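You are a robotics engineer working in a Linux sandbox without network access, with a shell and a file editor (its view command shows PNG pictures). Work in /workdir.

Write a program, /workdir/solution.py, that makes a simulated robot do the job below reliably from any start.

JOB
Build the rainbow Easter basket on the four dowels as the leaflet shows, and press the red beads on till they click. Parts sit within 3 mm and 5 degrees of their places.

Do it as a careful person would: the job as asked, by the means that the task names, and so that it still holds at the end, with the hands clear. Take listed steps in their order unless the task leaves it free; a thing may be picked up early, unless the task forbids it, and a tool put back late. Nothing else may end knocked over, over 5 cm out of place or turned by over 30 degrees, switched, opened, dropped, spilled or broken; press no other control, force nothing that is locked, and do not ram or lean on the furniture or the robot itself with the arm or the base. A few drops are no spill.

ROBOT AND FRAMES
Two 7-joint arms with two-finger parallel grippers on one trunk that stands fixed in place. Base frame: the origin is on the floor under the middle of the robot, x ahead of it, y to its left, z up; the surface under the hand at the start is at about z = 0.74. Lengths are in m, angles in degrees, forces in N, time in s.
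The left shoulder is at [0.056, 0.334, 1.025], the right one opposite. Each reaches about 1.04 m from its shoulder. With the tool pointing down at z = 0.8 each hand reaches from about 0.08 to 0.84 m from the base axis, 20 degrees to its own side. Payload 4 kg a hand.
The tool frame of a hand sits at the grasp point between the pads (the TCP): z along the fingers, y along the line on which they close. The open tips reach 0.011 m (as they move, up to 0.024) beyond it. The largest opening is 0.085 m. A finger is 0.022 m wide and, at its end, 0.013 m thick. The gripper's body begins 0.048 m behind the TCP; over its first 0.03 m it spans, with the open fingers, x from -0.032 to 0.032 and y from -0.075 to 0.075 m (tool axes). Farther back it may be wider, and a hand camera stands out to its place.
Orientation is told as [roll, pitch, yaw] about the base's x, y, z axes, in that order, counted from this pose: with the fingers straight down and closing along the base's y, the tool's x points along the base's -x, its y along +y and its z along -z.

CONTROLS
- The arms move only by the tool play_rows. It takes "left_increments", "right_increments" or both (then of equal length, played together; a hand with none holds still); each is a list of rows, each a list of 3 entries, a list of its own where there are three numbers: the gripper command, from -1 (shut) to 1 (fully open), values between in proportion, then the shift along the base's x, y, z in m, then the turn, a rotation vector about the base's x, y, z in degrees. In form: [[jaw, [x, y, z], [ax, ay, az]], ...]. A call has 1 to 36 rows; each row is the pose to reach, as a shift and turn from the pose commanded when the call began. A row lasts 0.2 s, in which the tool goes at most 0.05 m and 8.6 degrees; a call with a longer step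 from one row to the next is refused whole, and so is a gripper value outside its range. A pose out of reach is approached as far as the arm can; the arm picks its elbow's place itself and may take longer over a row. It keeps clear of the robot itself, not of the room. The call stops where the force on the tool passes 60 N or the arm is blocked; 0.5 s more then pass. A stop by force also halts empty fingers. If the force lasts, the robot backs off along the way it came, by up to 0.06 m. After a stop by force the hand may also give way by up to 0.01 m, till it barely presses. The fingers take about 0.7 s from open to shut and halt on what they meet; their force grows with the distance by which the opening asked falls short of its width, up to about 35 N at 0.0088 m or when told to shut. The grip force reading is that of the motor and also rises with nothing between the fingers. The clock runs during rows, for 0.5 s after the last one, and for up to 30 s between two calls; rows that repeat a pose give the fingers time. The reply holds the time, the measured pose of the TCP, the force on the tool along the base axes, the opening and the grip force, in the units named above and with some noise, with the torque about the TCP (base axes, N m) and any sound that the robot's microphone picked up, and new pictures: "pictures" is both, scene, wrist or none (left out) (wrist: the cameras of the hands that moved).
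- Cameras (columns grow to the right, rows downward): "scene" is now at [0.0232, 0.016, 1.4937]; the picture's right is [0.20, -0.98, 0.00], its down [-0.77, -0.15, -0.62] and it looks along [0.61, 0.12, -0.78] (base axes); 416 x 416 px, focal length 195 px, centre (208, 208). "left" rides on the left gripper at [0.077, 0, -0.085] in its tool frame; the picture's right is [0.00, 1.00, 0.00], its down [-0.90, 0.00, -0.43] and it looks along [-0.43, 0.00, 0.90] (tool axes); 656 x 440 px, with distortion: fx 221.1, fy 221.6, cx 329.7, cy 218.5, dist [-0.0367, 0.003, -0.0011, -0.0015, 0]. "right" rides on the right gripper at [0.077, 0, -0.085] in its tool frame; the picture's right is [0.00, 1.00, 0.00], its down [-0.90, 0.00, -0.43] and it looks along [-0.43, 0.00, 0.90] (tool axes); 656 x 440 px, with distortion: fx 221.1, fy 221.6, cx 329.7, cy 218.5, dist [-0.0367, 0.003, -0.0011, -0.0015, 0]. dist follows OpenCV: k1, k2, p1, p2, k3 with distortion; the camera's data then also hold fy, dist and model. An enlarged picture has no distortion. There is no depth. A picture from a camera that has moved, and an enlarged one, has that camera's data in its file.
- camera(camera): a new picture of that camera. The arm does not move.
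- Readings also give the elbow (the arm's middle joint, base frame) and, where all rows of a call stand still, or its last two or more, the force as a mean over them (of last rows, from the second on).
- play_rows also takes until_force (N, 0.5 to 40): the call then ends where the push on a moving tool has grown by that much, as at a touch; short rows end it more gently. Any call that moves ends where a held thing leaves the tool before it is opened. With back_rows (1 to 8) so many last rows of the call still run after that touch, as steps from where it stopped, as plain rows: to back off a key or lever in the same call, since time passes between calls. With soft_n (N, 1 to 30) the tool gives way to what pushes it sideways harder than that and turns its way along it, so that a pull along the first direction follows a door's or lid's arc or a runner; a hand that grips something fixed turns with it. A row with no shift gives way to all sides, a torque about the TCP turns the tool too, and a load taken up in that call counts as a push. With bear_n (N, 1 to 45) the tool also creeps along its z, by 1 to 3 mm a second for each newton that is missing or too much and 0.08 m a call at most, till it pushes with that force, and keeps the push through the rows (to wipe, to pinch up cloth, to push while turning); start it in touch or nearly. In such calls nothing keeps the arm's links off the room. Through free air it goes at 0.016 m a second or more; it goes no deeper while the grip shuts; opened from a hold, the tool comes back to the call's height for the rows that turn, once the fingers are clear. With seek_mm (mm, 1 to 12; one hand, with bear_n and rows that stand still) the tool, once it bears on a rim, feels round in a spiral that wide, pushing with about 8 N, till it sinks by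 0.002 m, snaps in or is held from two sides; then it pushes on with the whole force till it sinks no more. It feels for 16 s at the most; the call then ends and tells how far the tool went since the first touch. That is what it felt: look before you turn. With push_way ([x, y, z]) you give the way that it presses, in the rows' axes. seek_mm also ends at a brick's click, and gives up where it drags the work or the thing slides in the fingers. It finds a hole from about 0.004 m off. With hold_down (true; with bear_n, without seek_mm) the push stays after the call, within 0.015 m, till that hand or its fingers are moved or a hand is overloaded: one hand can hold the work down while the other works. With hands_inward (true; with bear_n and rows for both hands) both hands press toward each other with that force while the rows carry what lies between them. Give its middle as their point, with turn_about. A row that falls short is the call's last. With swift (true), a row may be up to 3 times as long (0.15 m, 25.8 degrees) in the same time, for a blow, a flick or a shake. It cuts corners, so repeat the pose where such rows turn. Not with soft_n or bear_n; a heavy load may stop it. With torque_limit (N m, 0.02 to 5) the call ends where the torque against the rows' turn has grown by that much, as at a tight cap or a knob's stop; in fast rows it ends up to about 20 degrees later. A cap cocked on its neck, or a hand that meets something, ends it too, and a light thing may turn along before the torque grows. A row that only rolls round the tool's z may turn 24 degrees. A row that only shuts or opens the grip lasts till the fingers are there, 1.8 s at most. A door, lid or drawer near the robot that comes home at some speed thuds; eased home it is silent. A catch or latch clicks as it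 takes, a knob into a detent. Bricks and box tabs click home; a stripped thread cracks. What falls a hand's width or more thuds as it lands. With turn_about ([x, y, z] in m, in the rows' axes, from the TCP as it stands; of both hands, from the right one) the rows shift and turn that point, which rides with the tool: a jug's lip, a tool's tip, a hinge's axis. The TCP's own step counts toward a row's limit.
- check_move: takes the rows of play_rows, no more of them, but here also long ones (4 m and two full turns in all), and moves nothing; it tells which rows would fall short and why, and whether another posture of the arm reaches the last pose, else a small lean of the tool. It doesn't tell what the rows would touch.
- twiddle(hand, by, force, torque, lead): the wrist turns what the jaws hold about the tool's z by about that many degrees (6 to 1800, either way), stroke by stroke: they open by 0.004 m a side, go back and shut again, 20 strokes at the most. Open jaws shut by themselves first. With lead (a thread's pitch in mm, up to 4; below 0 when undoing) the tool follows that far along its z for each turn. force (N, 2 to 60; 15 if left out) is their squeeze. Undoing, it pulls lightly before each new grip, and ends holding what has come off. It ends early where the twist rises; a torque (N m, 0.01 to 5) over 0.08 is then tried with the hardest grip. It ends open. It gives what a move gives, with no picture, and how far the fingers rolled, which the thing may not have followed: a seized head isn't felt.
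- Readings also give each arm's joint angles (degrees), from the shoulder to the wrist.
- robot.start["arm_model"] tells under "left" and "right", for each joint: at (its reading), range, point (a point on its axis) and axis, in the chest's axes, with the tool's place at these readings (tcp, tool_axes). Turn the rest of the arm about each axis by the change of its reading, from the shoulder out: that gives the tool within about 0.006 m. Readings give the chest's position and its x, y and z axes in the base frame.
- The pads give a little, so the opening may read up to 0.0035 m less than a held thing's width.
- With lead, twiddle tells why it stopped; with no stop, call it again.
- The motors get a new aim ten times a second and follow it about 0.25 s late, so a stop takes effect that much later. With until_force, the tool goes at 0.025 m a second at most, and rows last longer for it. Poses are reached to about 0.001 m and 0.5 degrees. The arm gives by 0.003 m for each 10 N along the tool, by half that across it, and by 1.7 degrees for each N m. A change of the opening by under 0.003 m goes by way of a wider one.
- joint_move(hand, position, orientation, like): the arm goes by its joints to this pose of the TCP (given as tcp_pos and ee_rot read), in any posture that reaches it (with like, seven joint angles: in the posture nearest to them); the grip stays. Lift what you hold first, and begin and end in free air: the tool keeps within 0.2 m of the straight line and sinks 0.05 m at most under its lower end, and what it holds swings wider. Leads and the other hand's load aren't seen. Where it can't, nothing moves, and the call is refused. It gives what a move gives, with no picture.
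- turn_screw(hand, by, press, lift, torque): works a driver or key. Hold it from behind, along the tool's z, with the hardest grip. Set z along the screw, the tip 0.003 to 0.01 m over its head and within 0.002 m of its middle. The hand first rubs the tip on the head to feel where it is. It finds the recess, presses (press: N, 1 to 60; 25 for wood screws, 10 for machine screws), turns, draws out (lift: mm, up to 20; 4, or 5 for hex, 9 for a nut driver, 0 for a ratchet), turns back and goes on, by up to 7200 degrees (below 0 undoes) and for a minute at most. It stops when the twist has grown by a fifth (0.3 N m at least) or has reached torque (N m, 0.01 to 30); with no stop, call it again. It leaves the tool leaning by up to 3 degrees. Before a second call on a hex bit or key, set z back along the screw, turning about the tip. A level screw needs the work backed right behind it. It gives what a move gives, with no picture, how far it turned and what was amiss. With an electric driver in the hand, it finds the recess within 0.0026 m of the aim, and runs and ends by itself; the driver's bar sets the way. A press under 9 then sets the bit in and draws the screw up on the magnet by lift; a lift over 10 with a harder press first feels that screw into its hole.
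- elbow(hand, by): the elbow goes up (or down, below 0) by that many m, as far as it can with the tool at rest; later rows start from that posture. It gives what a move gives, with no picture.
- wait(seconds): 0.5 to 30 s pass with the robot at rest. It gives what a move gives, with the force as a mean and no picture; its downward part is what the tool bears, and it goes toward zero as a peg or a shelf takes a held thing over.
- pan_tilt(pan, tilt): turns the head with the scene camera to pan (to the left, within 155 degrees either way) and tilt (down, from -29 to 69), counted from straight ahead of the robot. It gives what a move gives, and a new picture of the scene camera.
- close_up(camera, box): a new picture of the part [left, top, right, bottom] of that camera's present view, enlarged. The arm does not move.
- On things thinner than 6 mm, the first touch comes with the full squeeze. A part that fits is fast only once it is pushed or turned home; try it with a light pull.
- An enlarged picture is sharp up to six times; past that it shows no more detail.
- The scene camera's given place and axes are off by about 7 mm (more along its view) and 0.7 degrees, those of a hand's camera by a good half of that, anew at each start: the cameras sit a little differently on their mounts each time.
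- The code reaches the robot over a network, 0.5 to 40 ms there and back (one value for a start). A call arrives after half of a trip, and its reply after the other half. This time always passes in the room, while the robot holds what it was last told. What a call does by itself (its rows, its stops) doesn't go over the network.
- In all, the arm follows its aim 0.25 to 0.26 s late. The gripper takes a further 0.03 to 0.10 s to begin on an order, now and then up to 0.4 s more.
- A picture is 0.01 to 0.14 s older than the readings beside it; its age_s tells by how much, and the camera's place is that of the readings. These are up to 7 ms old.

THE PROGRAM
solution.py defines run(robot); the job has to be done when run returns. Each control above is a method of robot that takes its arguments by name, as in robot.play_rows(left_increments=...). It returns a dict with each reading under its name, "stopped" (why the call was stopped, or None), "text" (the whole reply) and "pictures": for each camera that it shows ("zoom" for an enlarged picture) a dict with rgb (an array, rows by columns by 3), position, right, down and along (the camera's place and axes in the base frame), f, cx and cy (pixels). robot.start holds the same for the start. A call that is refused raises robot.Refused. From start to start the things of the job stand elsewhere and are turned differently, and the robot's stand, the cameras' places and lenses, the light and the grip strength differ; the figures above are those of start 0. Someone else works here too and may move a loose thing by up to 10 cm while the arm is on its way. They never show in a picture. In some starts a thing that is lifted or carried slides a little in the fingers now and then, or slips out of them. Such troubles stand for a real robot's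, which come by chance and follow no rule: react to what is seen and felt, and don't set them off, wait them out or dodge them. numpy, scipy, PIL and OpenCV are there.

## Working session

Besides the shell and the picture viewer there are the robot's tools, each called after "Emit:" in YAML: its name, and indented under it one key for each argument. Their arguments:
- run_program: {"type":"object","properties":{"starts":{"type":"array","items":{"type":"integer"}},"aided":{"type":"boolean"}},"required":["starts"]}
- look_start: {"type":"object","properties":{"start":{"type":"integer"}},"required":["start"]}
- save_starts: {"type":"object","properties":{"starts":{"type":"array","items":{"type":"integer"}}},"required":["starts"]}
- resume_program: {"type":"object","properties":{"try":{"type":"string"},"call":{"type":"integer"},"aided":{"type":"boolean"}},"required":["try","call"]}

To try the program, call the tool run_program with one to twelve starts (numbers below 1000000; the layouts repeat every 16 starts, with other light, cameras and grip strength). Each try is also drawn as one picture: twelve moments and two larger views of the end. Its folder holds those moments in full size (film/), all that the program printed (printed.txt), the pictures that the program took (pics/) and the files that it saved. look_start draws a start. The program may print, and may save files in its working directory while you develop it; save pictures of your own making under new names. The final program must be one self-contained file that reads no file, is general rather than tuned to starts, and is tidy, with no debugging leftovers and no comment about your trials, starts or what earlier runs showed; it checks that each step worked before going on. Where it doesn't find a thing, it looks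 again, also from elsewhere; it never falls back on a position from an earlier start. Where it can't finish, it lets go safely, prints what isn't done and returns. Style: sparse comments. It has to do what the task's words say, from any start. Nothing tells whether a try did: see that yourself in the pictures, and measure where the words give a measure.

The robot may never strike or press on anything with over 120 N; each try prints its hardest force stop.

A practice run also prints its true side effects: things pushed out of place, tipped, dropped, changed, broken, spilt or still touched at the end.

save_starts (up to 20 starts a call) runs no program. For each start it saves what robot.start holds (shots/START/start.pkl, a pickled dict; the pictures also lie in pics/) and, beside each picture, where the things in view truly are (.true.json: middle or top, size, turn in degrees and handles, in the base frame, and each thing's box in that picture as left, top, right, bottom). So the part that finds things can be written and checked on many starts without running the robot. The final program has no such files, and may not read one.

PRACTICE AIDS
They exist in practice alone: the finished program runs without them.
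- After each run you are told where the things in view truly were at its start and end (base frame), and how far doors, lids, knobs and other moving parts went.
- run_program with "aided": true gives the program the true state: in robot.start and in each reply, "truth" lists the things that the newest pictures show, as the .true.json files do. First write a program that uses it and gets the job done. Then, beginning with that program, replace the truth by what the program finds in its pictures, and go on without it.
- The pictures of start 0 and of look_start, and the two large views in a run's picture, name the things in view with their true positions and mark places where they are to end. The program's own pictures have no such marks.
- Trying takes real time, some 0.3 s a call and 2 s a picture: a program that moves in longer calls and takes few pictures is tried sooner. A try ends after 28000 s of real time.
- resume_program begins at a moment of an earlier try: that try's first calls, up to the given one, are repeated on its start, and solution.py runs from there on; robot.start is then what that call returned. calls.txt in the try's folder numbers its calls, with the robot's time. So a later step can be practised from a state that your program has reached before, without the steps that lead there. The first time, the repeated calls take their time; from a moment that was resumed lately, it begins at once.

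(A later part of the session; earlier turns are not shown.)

View /workdir/runs/002_start0/film.png

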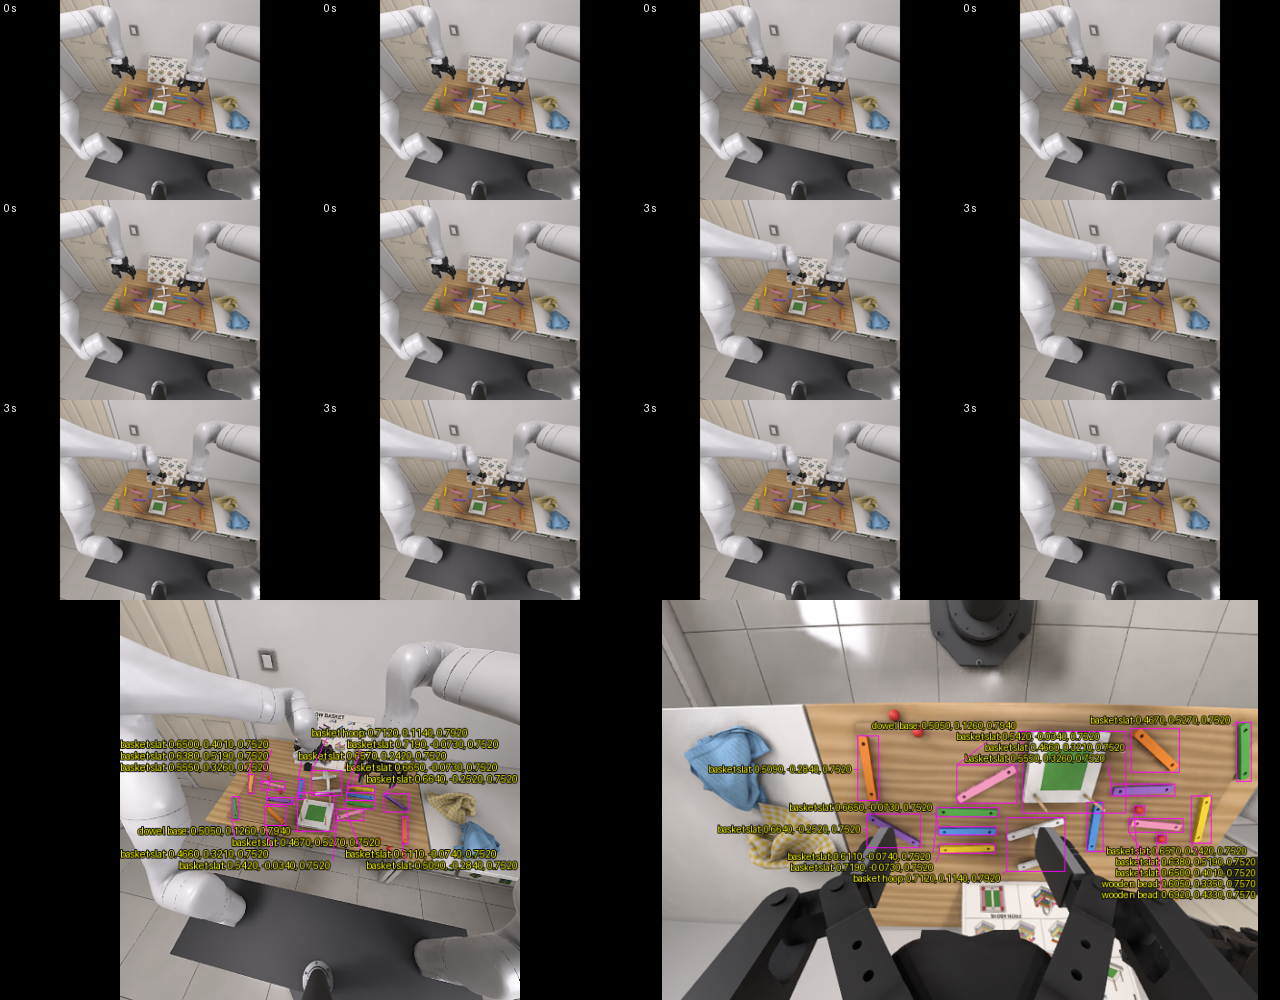

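View /workdir/runs/002_start0/pics/001_zoom.png

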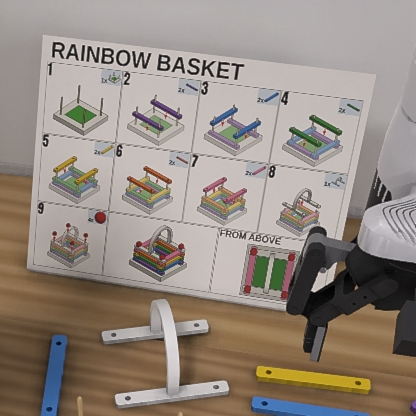

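```bash
cd /workdir; python3 -c "
import cv2
a=cv2.imread('runs/002_start0/pics/005_left.png');b=cv2.imread('runs/002_start0/pics/006_zoom.png')
import numpy as np
cv2.imwrite('v.png',np.vstack([a[::-1,::-1],b[::-1,::-1]]))"
```

```text
(no output)
```

View /workdir/v.png

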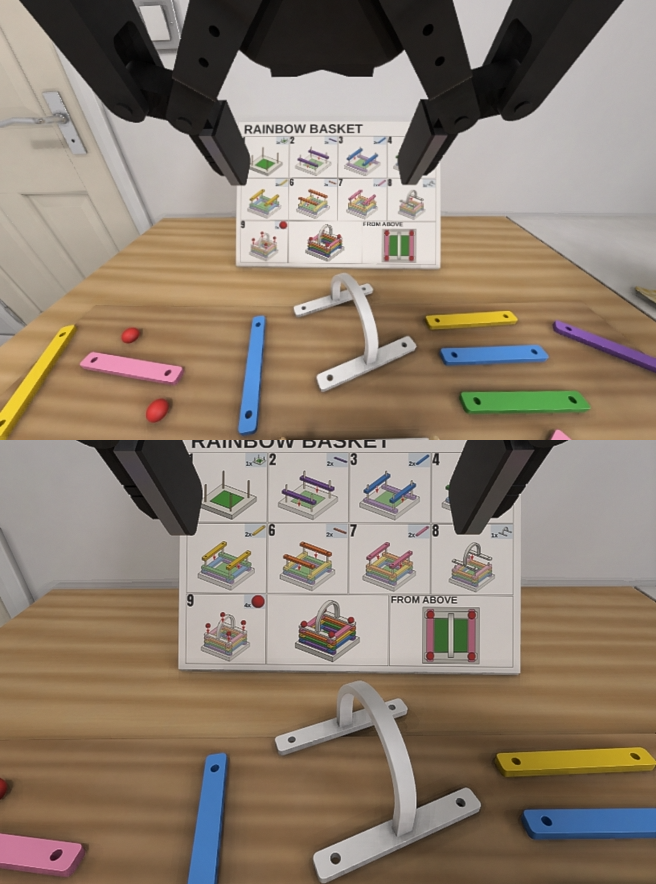

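```bash
cd /workdir; cat > solution.py <<'E'
import numpy as np
def run(robot):
    r=robot.joint_move(hand='left', position=[0.70,0.15,1.0], orientation=[0,-40,0])
    r=robot.camera(camera='left')
    for y in (190,250,310):
        for x in (210,290,370):
            r=robot.close_up(camera='left', box=[x-5,y-70,x+104,y+4])
    r=robot.joint_move(hand='left', position=[0.47,0.126,0.92], orientation=[0,0,0])
    r=robot.camera(camera='left')
    r=robot.close_up(camera='left', box=[200,100,460,275])
    r=robot.joint_move(hand='left', position=[0.40,0.126,0.88], orientation=[0,-35,0])
    r=robot.camera(camera='left')
    r=robot.close_up(camera='left', box=[200,100,460,275])
    r=robot.joint_move(hand='left', position=[0.64,0.335,0.82], orientation=[0,0,0])
    r=robot.camera(camera='left')
    r=robot.close_up(camera='left', box=[275,140,385,214])
E
```

```text
(no output)
```

Emit:
run_program:
  starts: [0]

```text
start 0: the program ran to its end; ended at 16 s after 20 calls; force stops 0; side effects: none; picture: runs/003_start0/film.png
truly, at the start (base frame, m): dowel base middle [0.505, 0.126, 0.794], turned -90.0 degrees; basket slat middle [0.664, -0.252, 0.752], turned 53.0 degrees; basket slat middle [0.555, 0.326, 0.752], turned -88.0 degrees; basket slat middle [0.665, -0.073, 0.752], turned -90.0 degrees; basket slat middle [0.657, 0.242, 0.752], turned -171.0 degrees; basket slat middle [0.467, 0.527, 0.752], turned -147.0 degrees; basket slat middle [0.611, -0.074, 0.752], turned -92.0 degrees; basket slat middle [0.638, 0.519, 0.752], turned 19.0 degrees; basket slat middle [0.719, -0.073, 0.752], turned -88.0 degrees; basket slat middle [0.509, -0.284, 0.752], turned -3.0 degrees; basket slat middle [0.466, 0.321, 0.752], turned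 58.0 degrees; basket slat middle [0.542, -0.034, 0.752], turned -59.0 degrees; basket slat middle [0.65, 0.401, 0.752], turned -97.0 degrees; basket hoop middle [0.712, 0.114, 0.792], turned -69.0 degrees; wooden bead middle [0.605, 0.335, 0.757], turned -150.0 degrees; wooden bead middle [0.692, 0.433, 0.757], turned 69.0 degrees
truly, at the end (base frame, m): dowel base middle [0.505, 0.126, 0.794], turned -90.0 degrees; basket slat middle [0.664, -0.252, 0.752], turned 53.0 degrees; basket slat middle [0.555, 0.326, 0.752], turned -88.0 degrees; basket slat middle [0.665, -0.073, 0.752], turned -90.0 degrees; basket slat middle [0.657, 0.242, 0.752], turned -171.0 degrees; basket slat middle [0.467, 0.527, 0.752], turned -147.0 degrees; basket slat middle [0.611, -0.074, 0.752], turned -92.0 degrees; basket slat middle [0.638, 0.519, 0.752], turned 19.0 degrees; basket slat middle [0.719, -0.073, 0.752], turned -88.0 degrees; basket slat middle [0.509, -0.284, 0.752], turned -3.0 degrees; basket slat middle [0.466, 0.321, 0.752], turned 58.0 degrees; basket slat middle [0.542, -0.034, 0.752], turned -59.0 degrees; basket slat middle [0.65, 0.401, 0.752], turned -97.0 degrees; basket hoop middle [0.712, 0.114, 0.792], turned -69.0 degrees; wooden bead middle [0.605, 0.335, 0.757], turned -150.0 degrees; wooden bead middle [0.692, 0.433, 0.757], turned 69.0 degrees
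```

```bash
cd /workdir; ls runs/003_start0/pics; cat > mos.py <<'E'
import cv2,sys,numpy as np
def mos(files,cols,out='v.png',flip=False,scale=1.0):
    ims=[cv2.imread(f) if isinstance(f,str) else f for f in files]
    if flip: ims=[i[::-1,::-1] for i in ims]
    h=max(i.shape[0] for i in ims); w=max(i.shape[1] for i in ims)
    rows=(len(ims)+cols-1)//cols
    M=np.zeros((rows*h,cols*w,3),np.uint8)
    for k,i in enumerate(ims):
        M[k//cols*h:k//cols*h+i.shape[0],k%cols*w:k%cols*w+i.shape[1]]=i
    if scale!=1: M=cv2.resize(M,None,fx=scale,fy=scale,interpolation=cv2.INTER_AREA)
    cv2.imwrite(out,M)
if __name__=='__main__':
    mos(sys.argv[4:],int(sys.argv[1]),flip=sys.argv[2]=='1',scale=float(sys.argv[3]))
E
P=runs/003_start0/pics; python3 mos.py 3 1 0.9 $P/011_zoom.png $P/010_zoom.png $P/009_zoom.png $P/008_zoom.png $P/007_zoom.png $P/006_zoom.png $P/005_zoom.png $P/004_zoom.png $P/003_zoom.png; mv v.png v1.png;  python3 mos.py 2 1 1 $P/013* $P/014* $P/016* $P/017* $P/019* $P/020* 2>/dev/null || python3 mos.py 2 1 1 $P/01[34679]*.png $P/020*.png
```

```text
000_left.json
000_left.png
000_right.json
000_right.png
000_scene.json
000_scene.png
002_left.json
002_left.png
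003_zoom.json
003_zoom.png
004_zoom.json
004_zoom.png
005_zoom.json
005_zoom.png
006_zoom.json
006_zoom.png
007_zoom.json
007_zoom.png
008_zoom.json
008_zoom.png
009_zoom.json
009_zoom.png
010_zoom.json
010_zoom.png
011_zoom.json
011_zoom.png
014_left.json
014_left.png
015_zoom.json
015_zoom.png
017_left.json
017_left.png
018_zoom.json
018_zoom.png
021_left.json
021_left.png
022_zoom.json
022_zoom.png[ WARN:0@0.043] global loadsave.cpp:275 findDecoder imread_('runs/003_start0/pics/020*.png'): can't open/read file: check file path/integrity
Traceback (most recent call last):
  File "/workdir/mos.py", line 13, in <module>
    mos(sys.argv[4:],int(sys.argv[1]),flip=sys.argv[2]=='1',scale=float(sys.argv[3]))
    ~~~^^^^^^^^^^^^^^^^^^^^^^^^^^^^^^^^^^^^^^^^^^^^^^^^^^^^^^^^^^^^^^^^^^^^^^^^^^^^^^
  File "/workdir/mos.py", line 4, in mos
    if flip: ims=[i[::-1,::-1] for i in ims]
                  ~^^^^^^^^^^^
TypeError: 'NoneType' object is not subscriptable
```

View /workdir/v1.png

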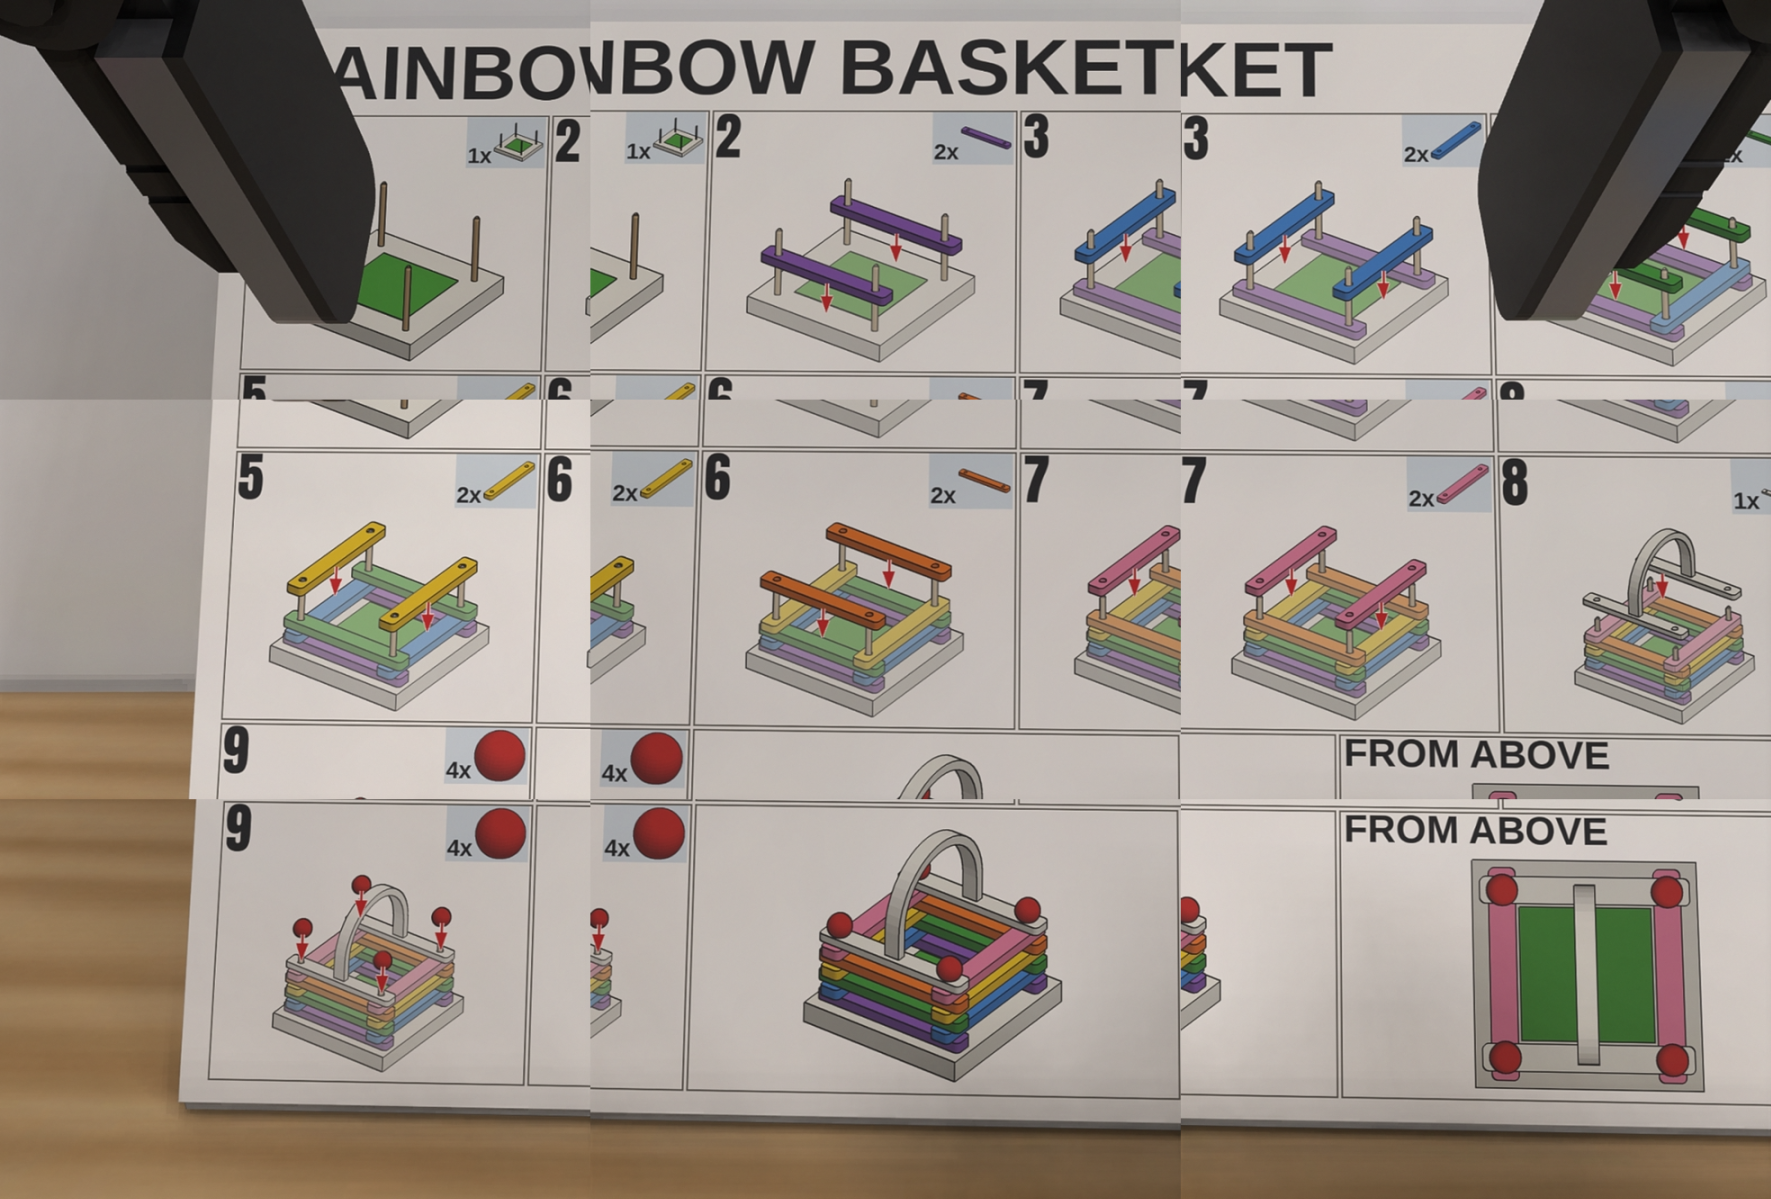

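View /workdir/v.png

```text
The path /workdir/v.png does not exist. Please provide a valid path.
```

```bash
cd /workdir; P=runs/003_start0/pics; python3 mos.py 2 1 1 $P/01[4578]*.png $P/02[12]*.png; cat $P/022_zoom.json; cat runs/003_start0/calls.txt
```

```text
{"position": [0.5627, 0.3354, 0.9034], "right": [-0.0015, 1.0, -0.0008], "down": [0.9027, 0.0017, 0.4304], "along": [0.4304, -0.0002, -0.9027], "f": 1311.6, "cx": 325.5, "cy": 468.8, "age_s": 0.027}1 3.5 s joint_move
2 3.5 s camera
3 3.5 s close_up
4 3.5 s close_up
5 3.5 s close_up
6 3.5 s close_up
7 3.6 s close_up
8 3.6 s close_up
9 3.6 s close_up
10 3.6 s close_up
11 3.6 s close_up
12 5.9 s joint_move
13 5.9 s camera
14 5.9 s close_up
15 10.7 s joint_move
16 10.7 s camera
17 10.7 s close_up
18 16.4 s joint_move
19 16.4 s camera
20 16.4 s close_up
```

View /workdir/v.png

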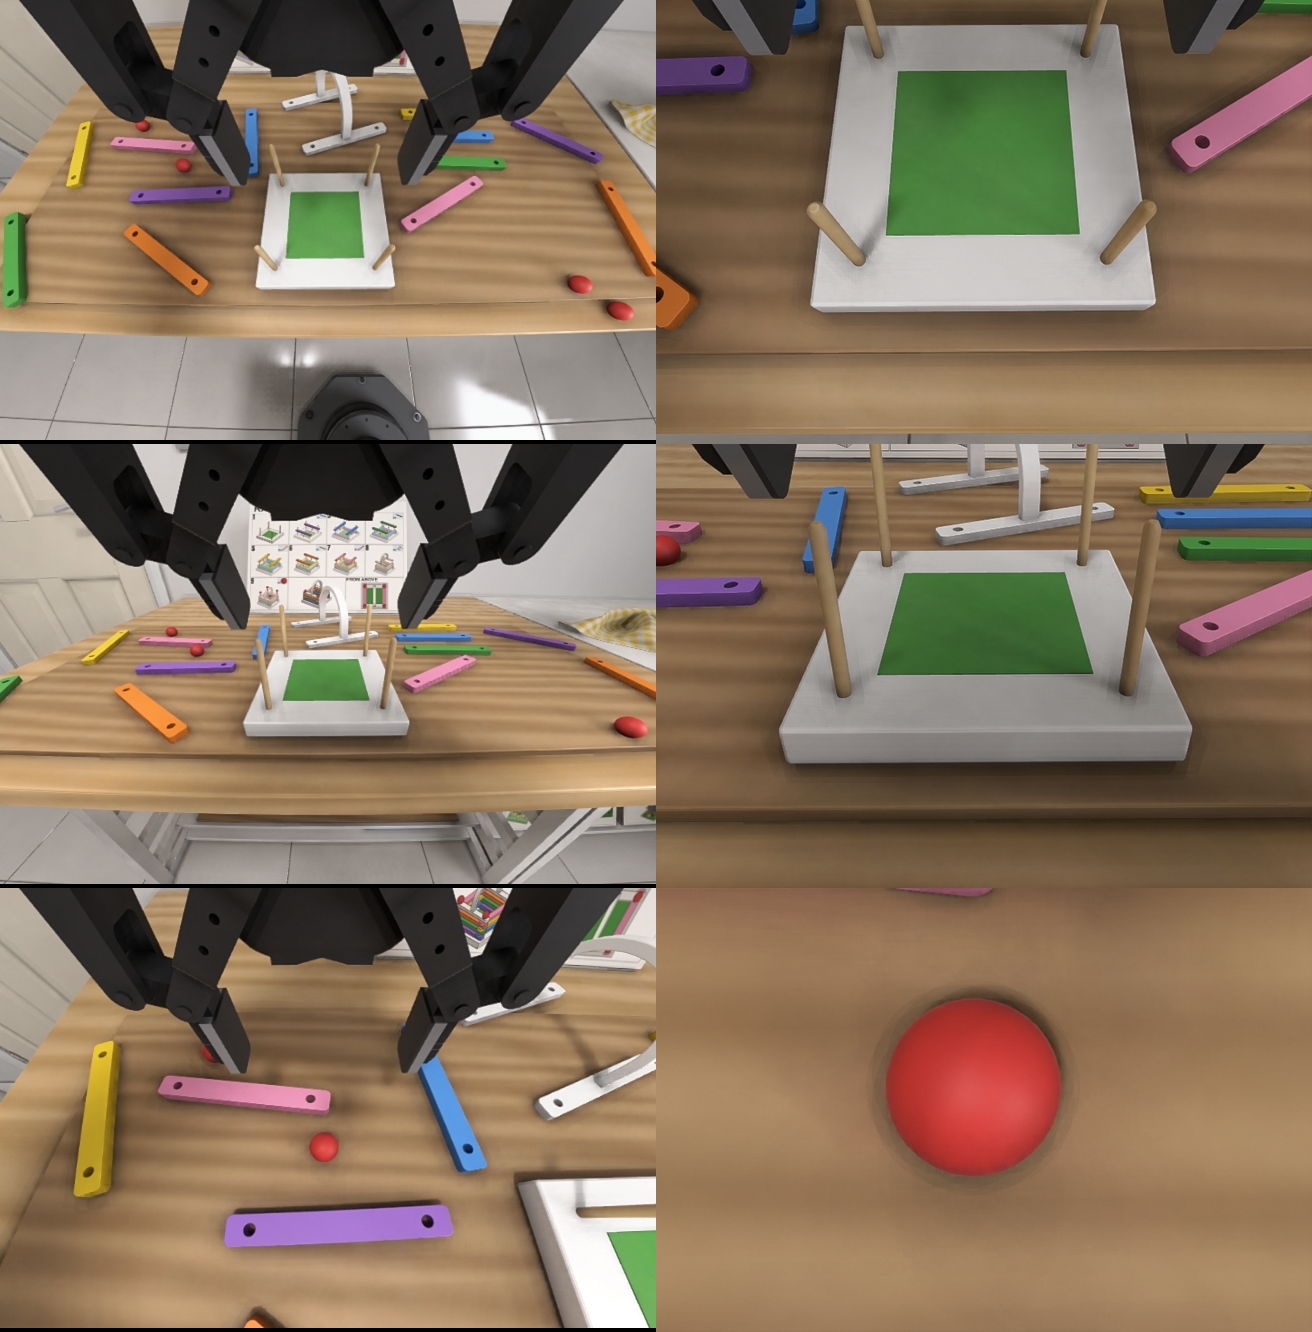

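```bash
cd /workdir; cat > ortho.py <<'E'
import pickle,numpy as np,cv2,json
from mos import mos
def proj(p,P):
    R=np.array([p['right'],p['down'],p['along']]); c=(P-np.array(p['position']))@R.T
    x=c[...,0]/c[...,2]; y=c[...,1]/c[...,2]
    if 'dist' in p:
        k1,k2,p1,p2,k3=p['dist']; r2=x*x+y*y; k=1+k1*r2+k2*r2*r2+k3*r2**3
        x,y=x*k+2*p1*x*y+p2*(r2+2*x*x), y*k+p1*(r2+2*y*y)+2*p2*x*y
    return np.stack([p['f']*x+p['cx'],p.get('fy',p['f'])*y+p['cy']],-1)
if __name__=='__main__':
  for g in range(2):
    ims=[]
    for s in range(g*8,g*8+8):
        d=pickle.load(open(f'shots/{s}/start.pkl','rb'))
        b=[t for t in json.load(open(f'shots/{s}/pics/000_scene.true.json'))['things'] if 'base' in t['name']][0]['centre']
        xs=b[0]+0.42-np.arange(0,0.62,0.00133); ys=b[1]+0.55-np.arange(0,1.1,0.00133)
        P=np.stack(np.broadcast_arrays(xs[:,None],ys[None,:],0.748),-1)
        o=[]
        for c in('left','right'):
            p=d['pictures'][c]; uv=proj(p,P).astype(np.float32)
            o.append(cv2.remap(p['rgb'][...,::-1],uv[...,0],uv[...,1],cv2.INTER_CUBIC))
        w=len(ys)//2
        im=np.hstack([o[0][:,:w],o[1][:,w:]]).copy()
        cv2.putText(im,str(s),(5,30),0,1,(0,255,255),2)
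        ims.append(im)
    mos(ims,2,f'o{g}.png')
E
python3 ortho.py
```

```text
(no output)
```

View /workdir/o0.png

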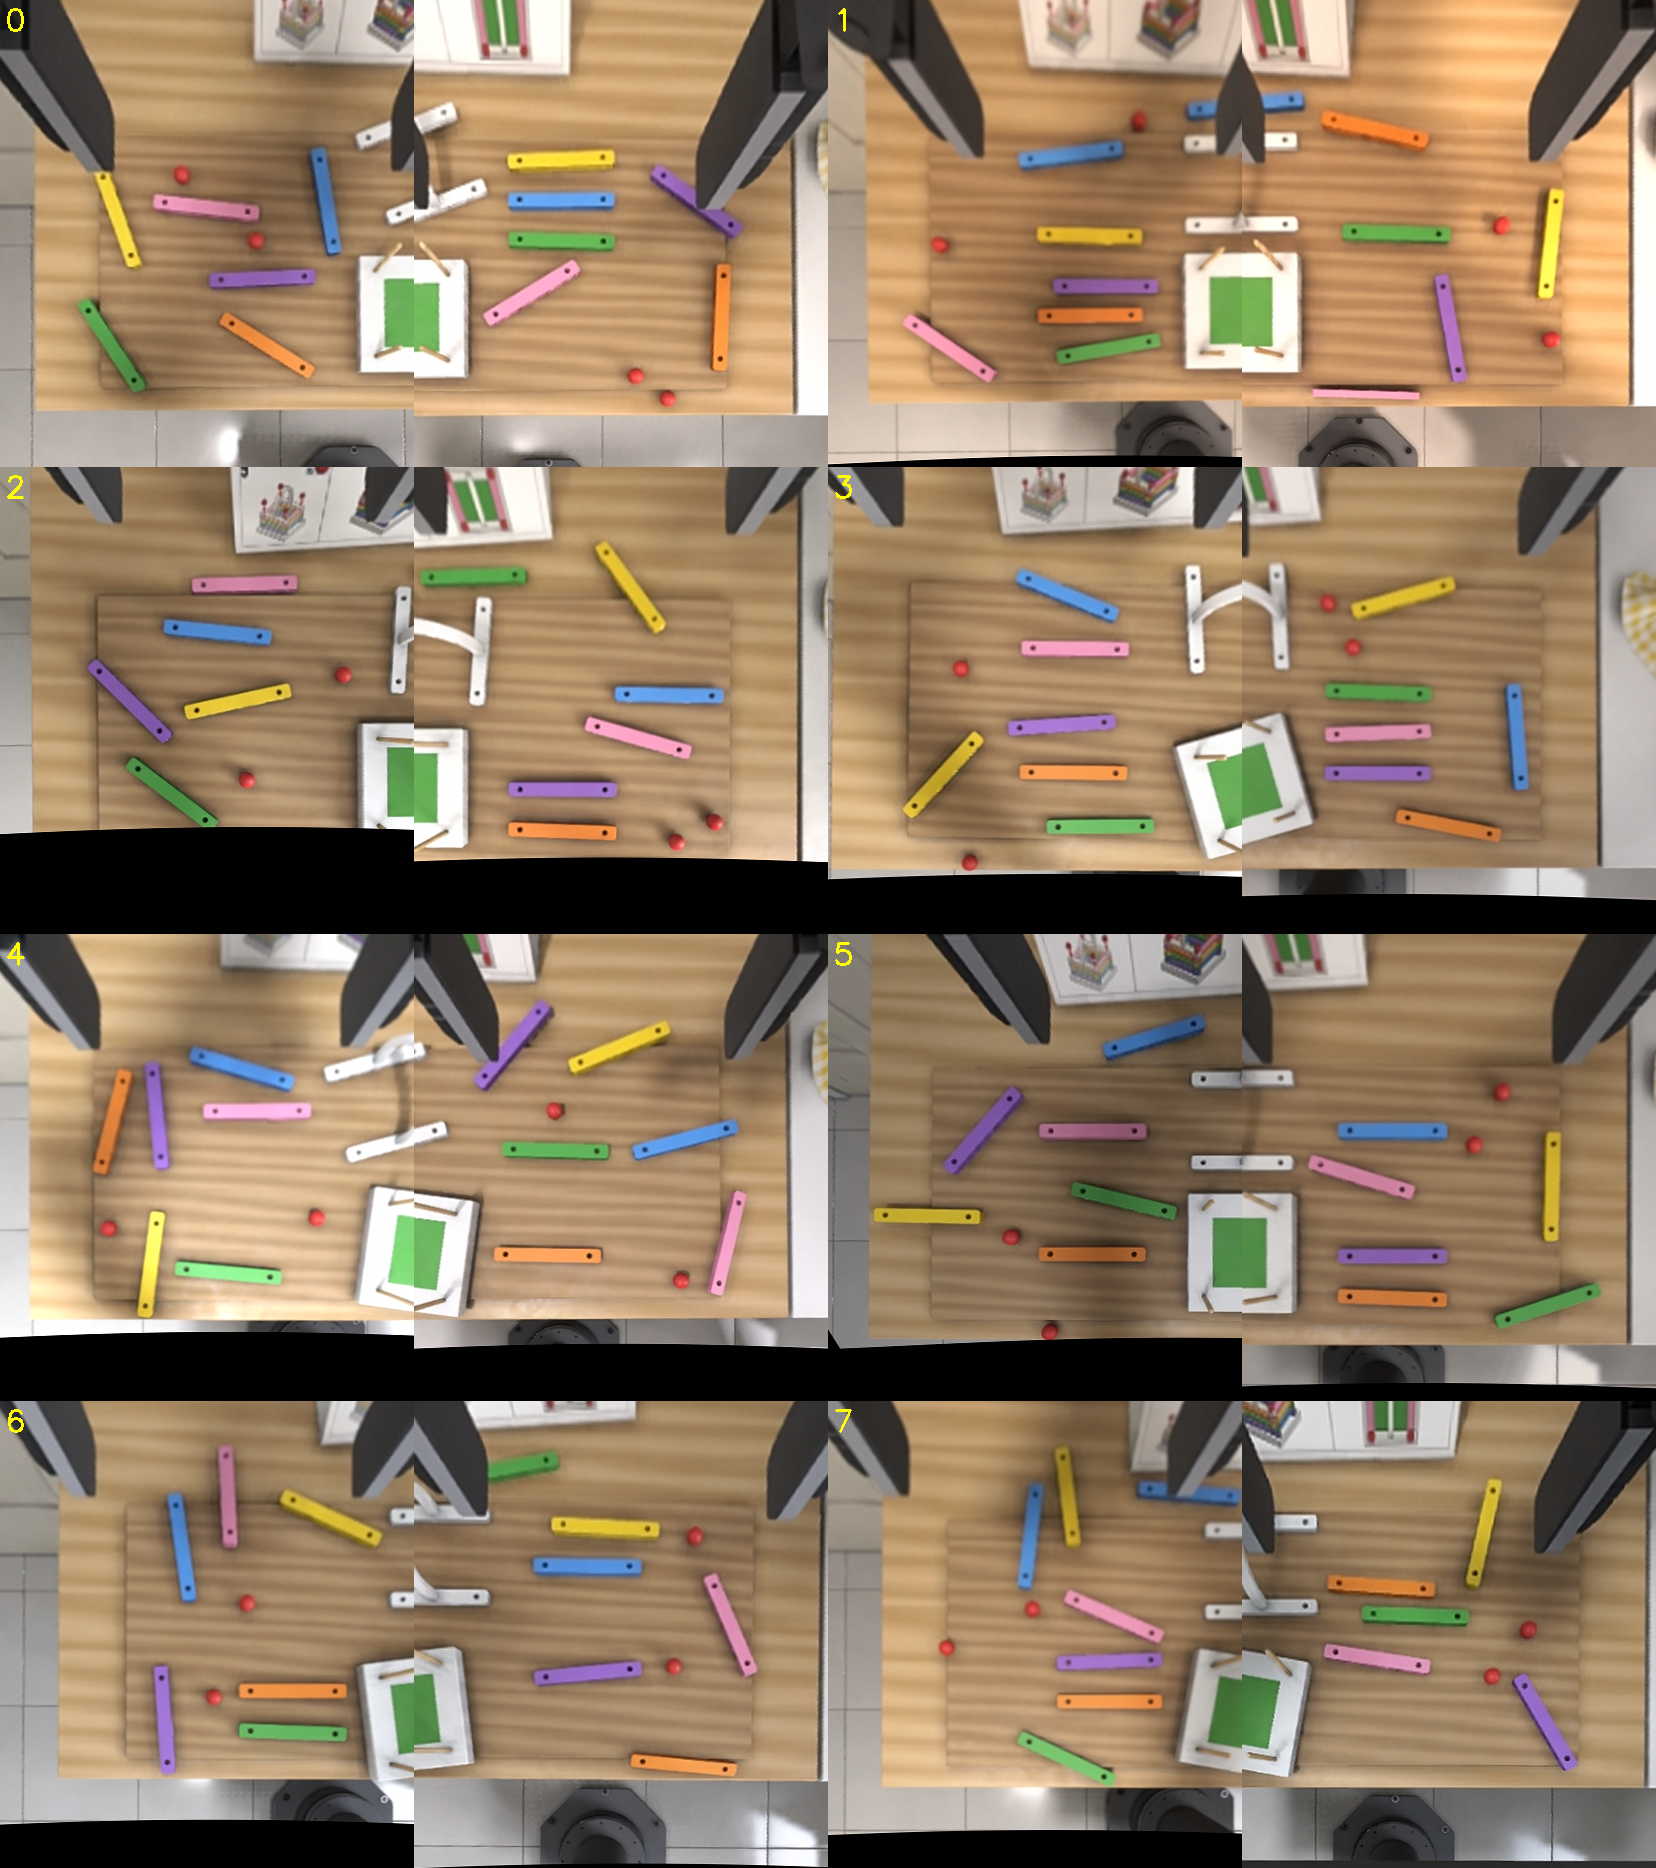

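View /workdir/o1.png

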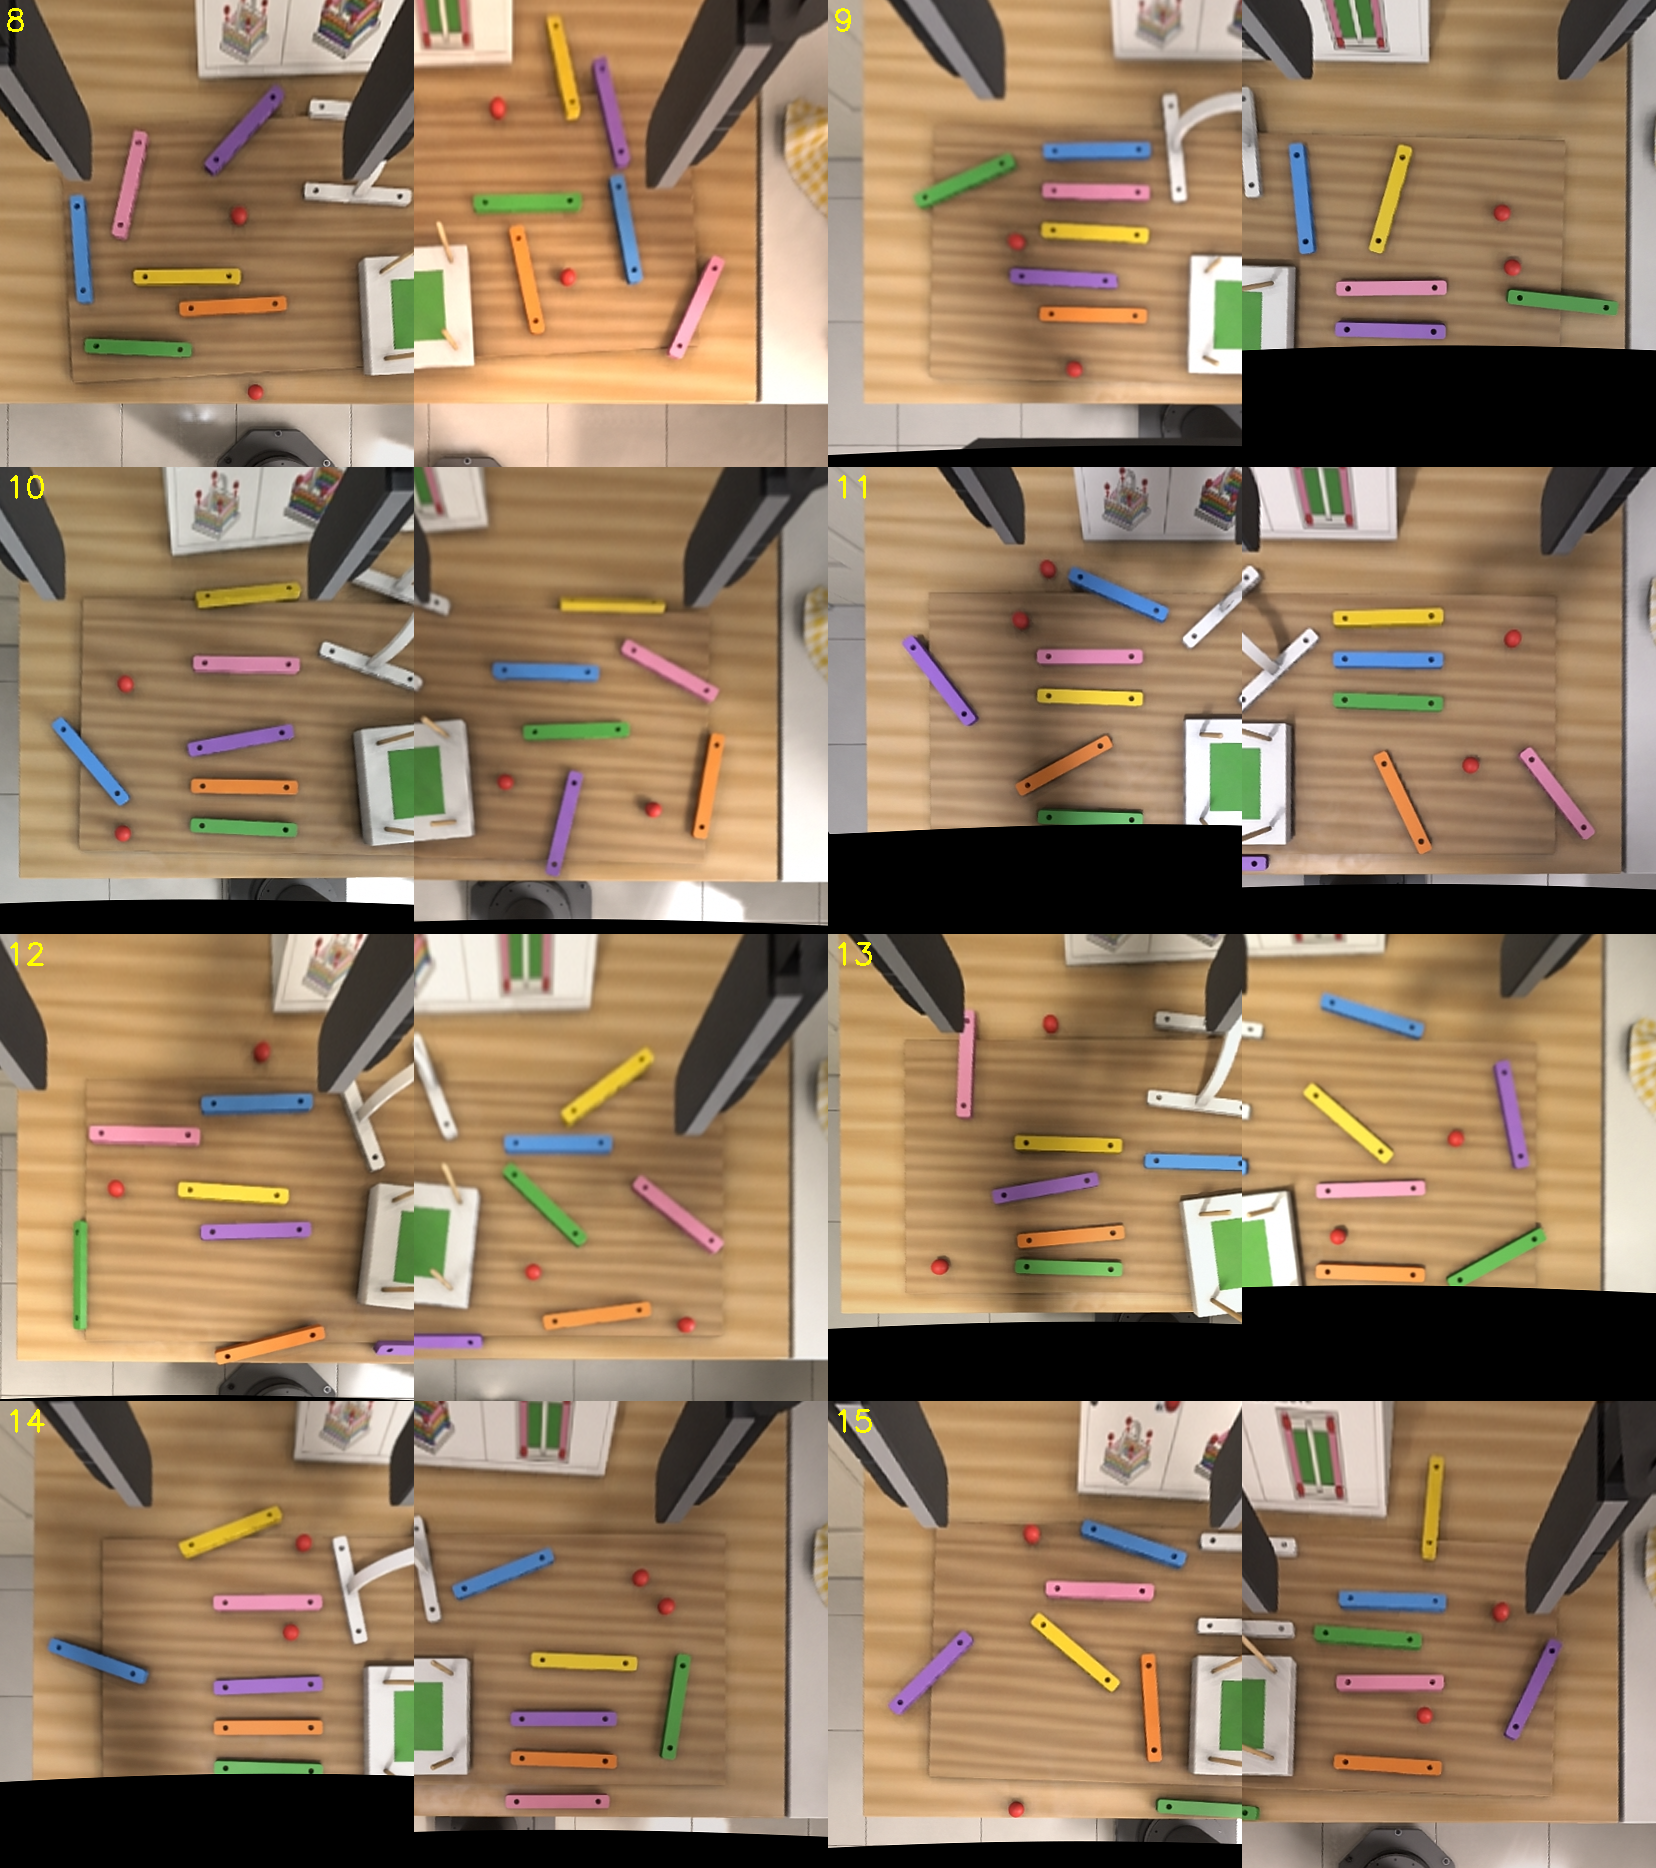

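```bash
cd /workdir; mkdir -p dev; cat > dev/lib0.py <<'E'
import numpy as np, pickle, time
from scipy.spatial.transform import Rotation as Rot
R0=np.diag([-1.,1,-1])
def rz(a): return Rot.from_euler('z',a,degrees=True).as_matrix()
def rv(v): return Rot.from_rotvec(v,degrees=True).as_matrix()
def tov(R): return Rot.from_matrix(R).as_rotvec(degrees=True)
LOG=[]
class Arm:
    def __init__(s,robot,side):
        s.robot=robot; s.side=side; s.jaw=1.0; s.psi=0.; s.read(robot.start)
        if s.width<0.08: s.jaw=s.width/0.0425-1
    def read(s,r):
        s.r=r; s.p=np.array(r[s.side+'_tcp_pos'],float)
        s.R=Rot.from_euler('xyz',r[s.side+'_ee_rot'],degrees=True).as_matrix()@R0
        y=r[s.side+'_ee_rot'][2]; s.psi+= (y-s.psi+180)%360-180
        s.width=r[s.side+'_gripper_width']; s.F=np.array(r[s.side+'_wrist_force']); s.q=r[s.side+'_joint angles']
    def play(s,rows,tag='',**kw):
        t=time.time()
        r=s.robot.play_rows(**{s.side+'_increments':rows},**kw); s.read(r)
        extra=[l for l in r['text'].split('\n') if not l.startswith(('left_','right_','chest','head','time_s'))]
        print(f"{tag} t={r['time_s']} rt={time.time()-t:.1f} p={s.p} rot={r[s.side+'_ee_rot']} w={s.width} gf={r[s.side+'_finger_force']} F={s.F} T={r[s.side+'_wrist_torque']} q={s.q} stop={r['stopped']} {extra}")
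        return r
    def move(s,p,psi=None,tilt=(0,0,0),step=0.04,tag='',**kw):
        p=np.array(p,float); psi=s.psi if psi is None else psi
        parts=int(abs(psi-s.psi)//170)+1
        p0=s.p.copy(); a0=s.psi; t0=tov(s.R@R0@rz(-a0)); tilt=np.array(tilt,float)
        for k in range(parts):
            n=int(np.ceil(max(np.linalg.norm(p-p0)/step,(abs(psi-a0)+np.linalg.norm(tilt-t0))/8,1)/parts))
            rows=[]
            for i in range(1,n+1):
                u=(k+i/n)/parts
                R=rv(t0+u*(tilt-t0))@rz(a0+u*(psi-a0))@R0
                rows.append([s.jaw,list(p0+u*(p-p0)-s.p),list(tov(R@s.R.T))])
            s.psi=a0+(k+1)/parts*(psi-a0)
            r=s.play(rows,tag,**kw)
        return r
    def grip(s,w,tag='grip',n=1):
        s.jaw=float(np.clip(w/0.0425-1,-1,1)); return s.play([[s.jaw,[0,0,0],[0,0,0]]]*n,tag)
    def pic(s,box=None,tag=''):
        t=time.time()
        r=s.robot.camera(camera=s.side) if box is None else s.robot.close_up(camera=s.side,box=box)
        p=dict(list(r['pictures'].values())[0]); p.update(tag=tag,side=s.side,p=s.p.copy(),R=s.R.copy(),width=s.width,truth=r.get('truth'),keys=list(r.keys()))
        LOG.append(p); print('pic',len(LOG)-1,tag,f'rt={time.time()-t:.1f}')
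        return p
def save(): pickle.dump(LOG,open('log.pkl','wb'))
E
cat dev/lib0.py > solution.py; cat >> solution.py <<'E'
def run(robot):
    L=Arm(robot,'left'); Rr=Arm(robot,'right')
    print(robot.start['truth'] if 'truth' in robot.start else None)
    B=np.array([0.505,0.126,0.766])
    def view(a,psi,tilt,h,off=0.03):
        R=rv(tilt)@rz(psi)@R0
        p=B-R@np.array([off,0,h])
        a.move(p,psi,tilt); a.robot.wait(seconds=0.5); a.play([[a.jaw,[0,0,0],[0,0,0]]]); a.pic(tag='cal'); a.pic([164,50,492,270],'calz')
    Rr.move([0.45,-0.3,1.05])
    view(L,20,(0,0,0),0.14)
    view(L,90,(0,0,0),0.14)
    view(L,90,(-25,0,0),0.16)
    view(L,180,(0,0,0),0.14)
    view(L,180,(0,-25,0),0.16)
    view(L,270,(0,0,0),0.2)
    view(L,180,(-25,0,0),0.16)
    L.move([0.40+0.1,0.42,0.9],90)
    for w in (0.085,0.04,0.028,0.018,0.0):
        L.grip(w); L.move([0.51,0.44,0.785],90); L.move([0.51,0.44,0.755],90,step=0.002,until_force=3,tag='touch'); L.play([[L.jaw,[0,0,0],[0,0,0]]]*3); L.move([0.51,0.44,0.79],90)
    L.grip(0.032)
    L.move([0.555,0.326,0.85],92); L.pic(tag='above')
    L.move([0.555,0.326,0.775],92,step=0.02); L.pic(tag='down')
    L.grip(0); L.pic(tag='gripped')
    L.move([0.555,0.326,0.89],92); L.pic(tag='held'); L.pic([218,100,438,350],'heldz')
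    L.move([0.56,0.126,0.89],90); L.move([0.56,0.126,0.875],90);L.move([0.56,0.126,0.875],90); L.pic(tag='over')
    robot.close_up(camera='scene',box=[168,170,238,240])
    save()
E
```

```text
(no output)
```

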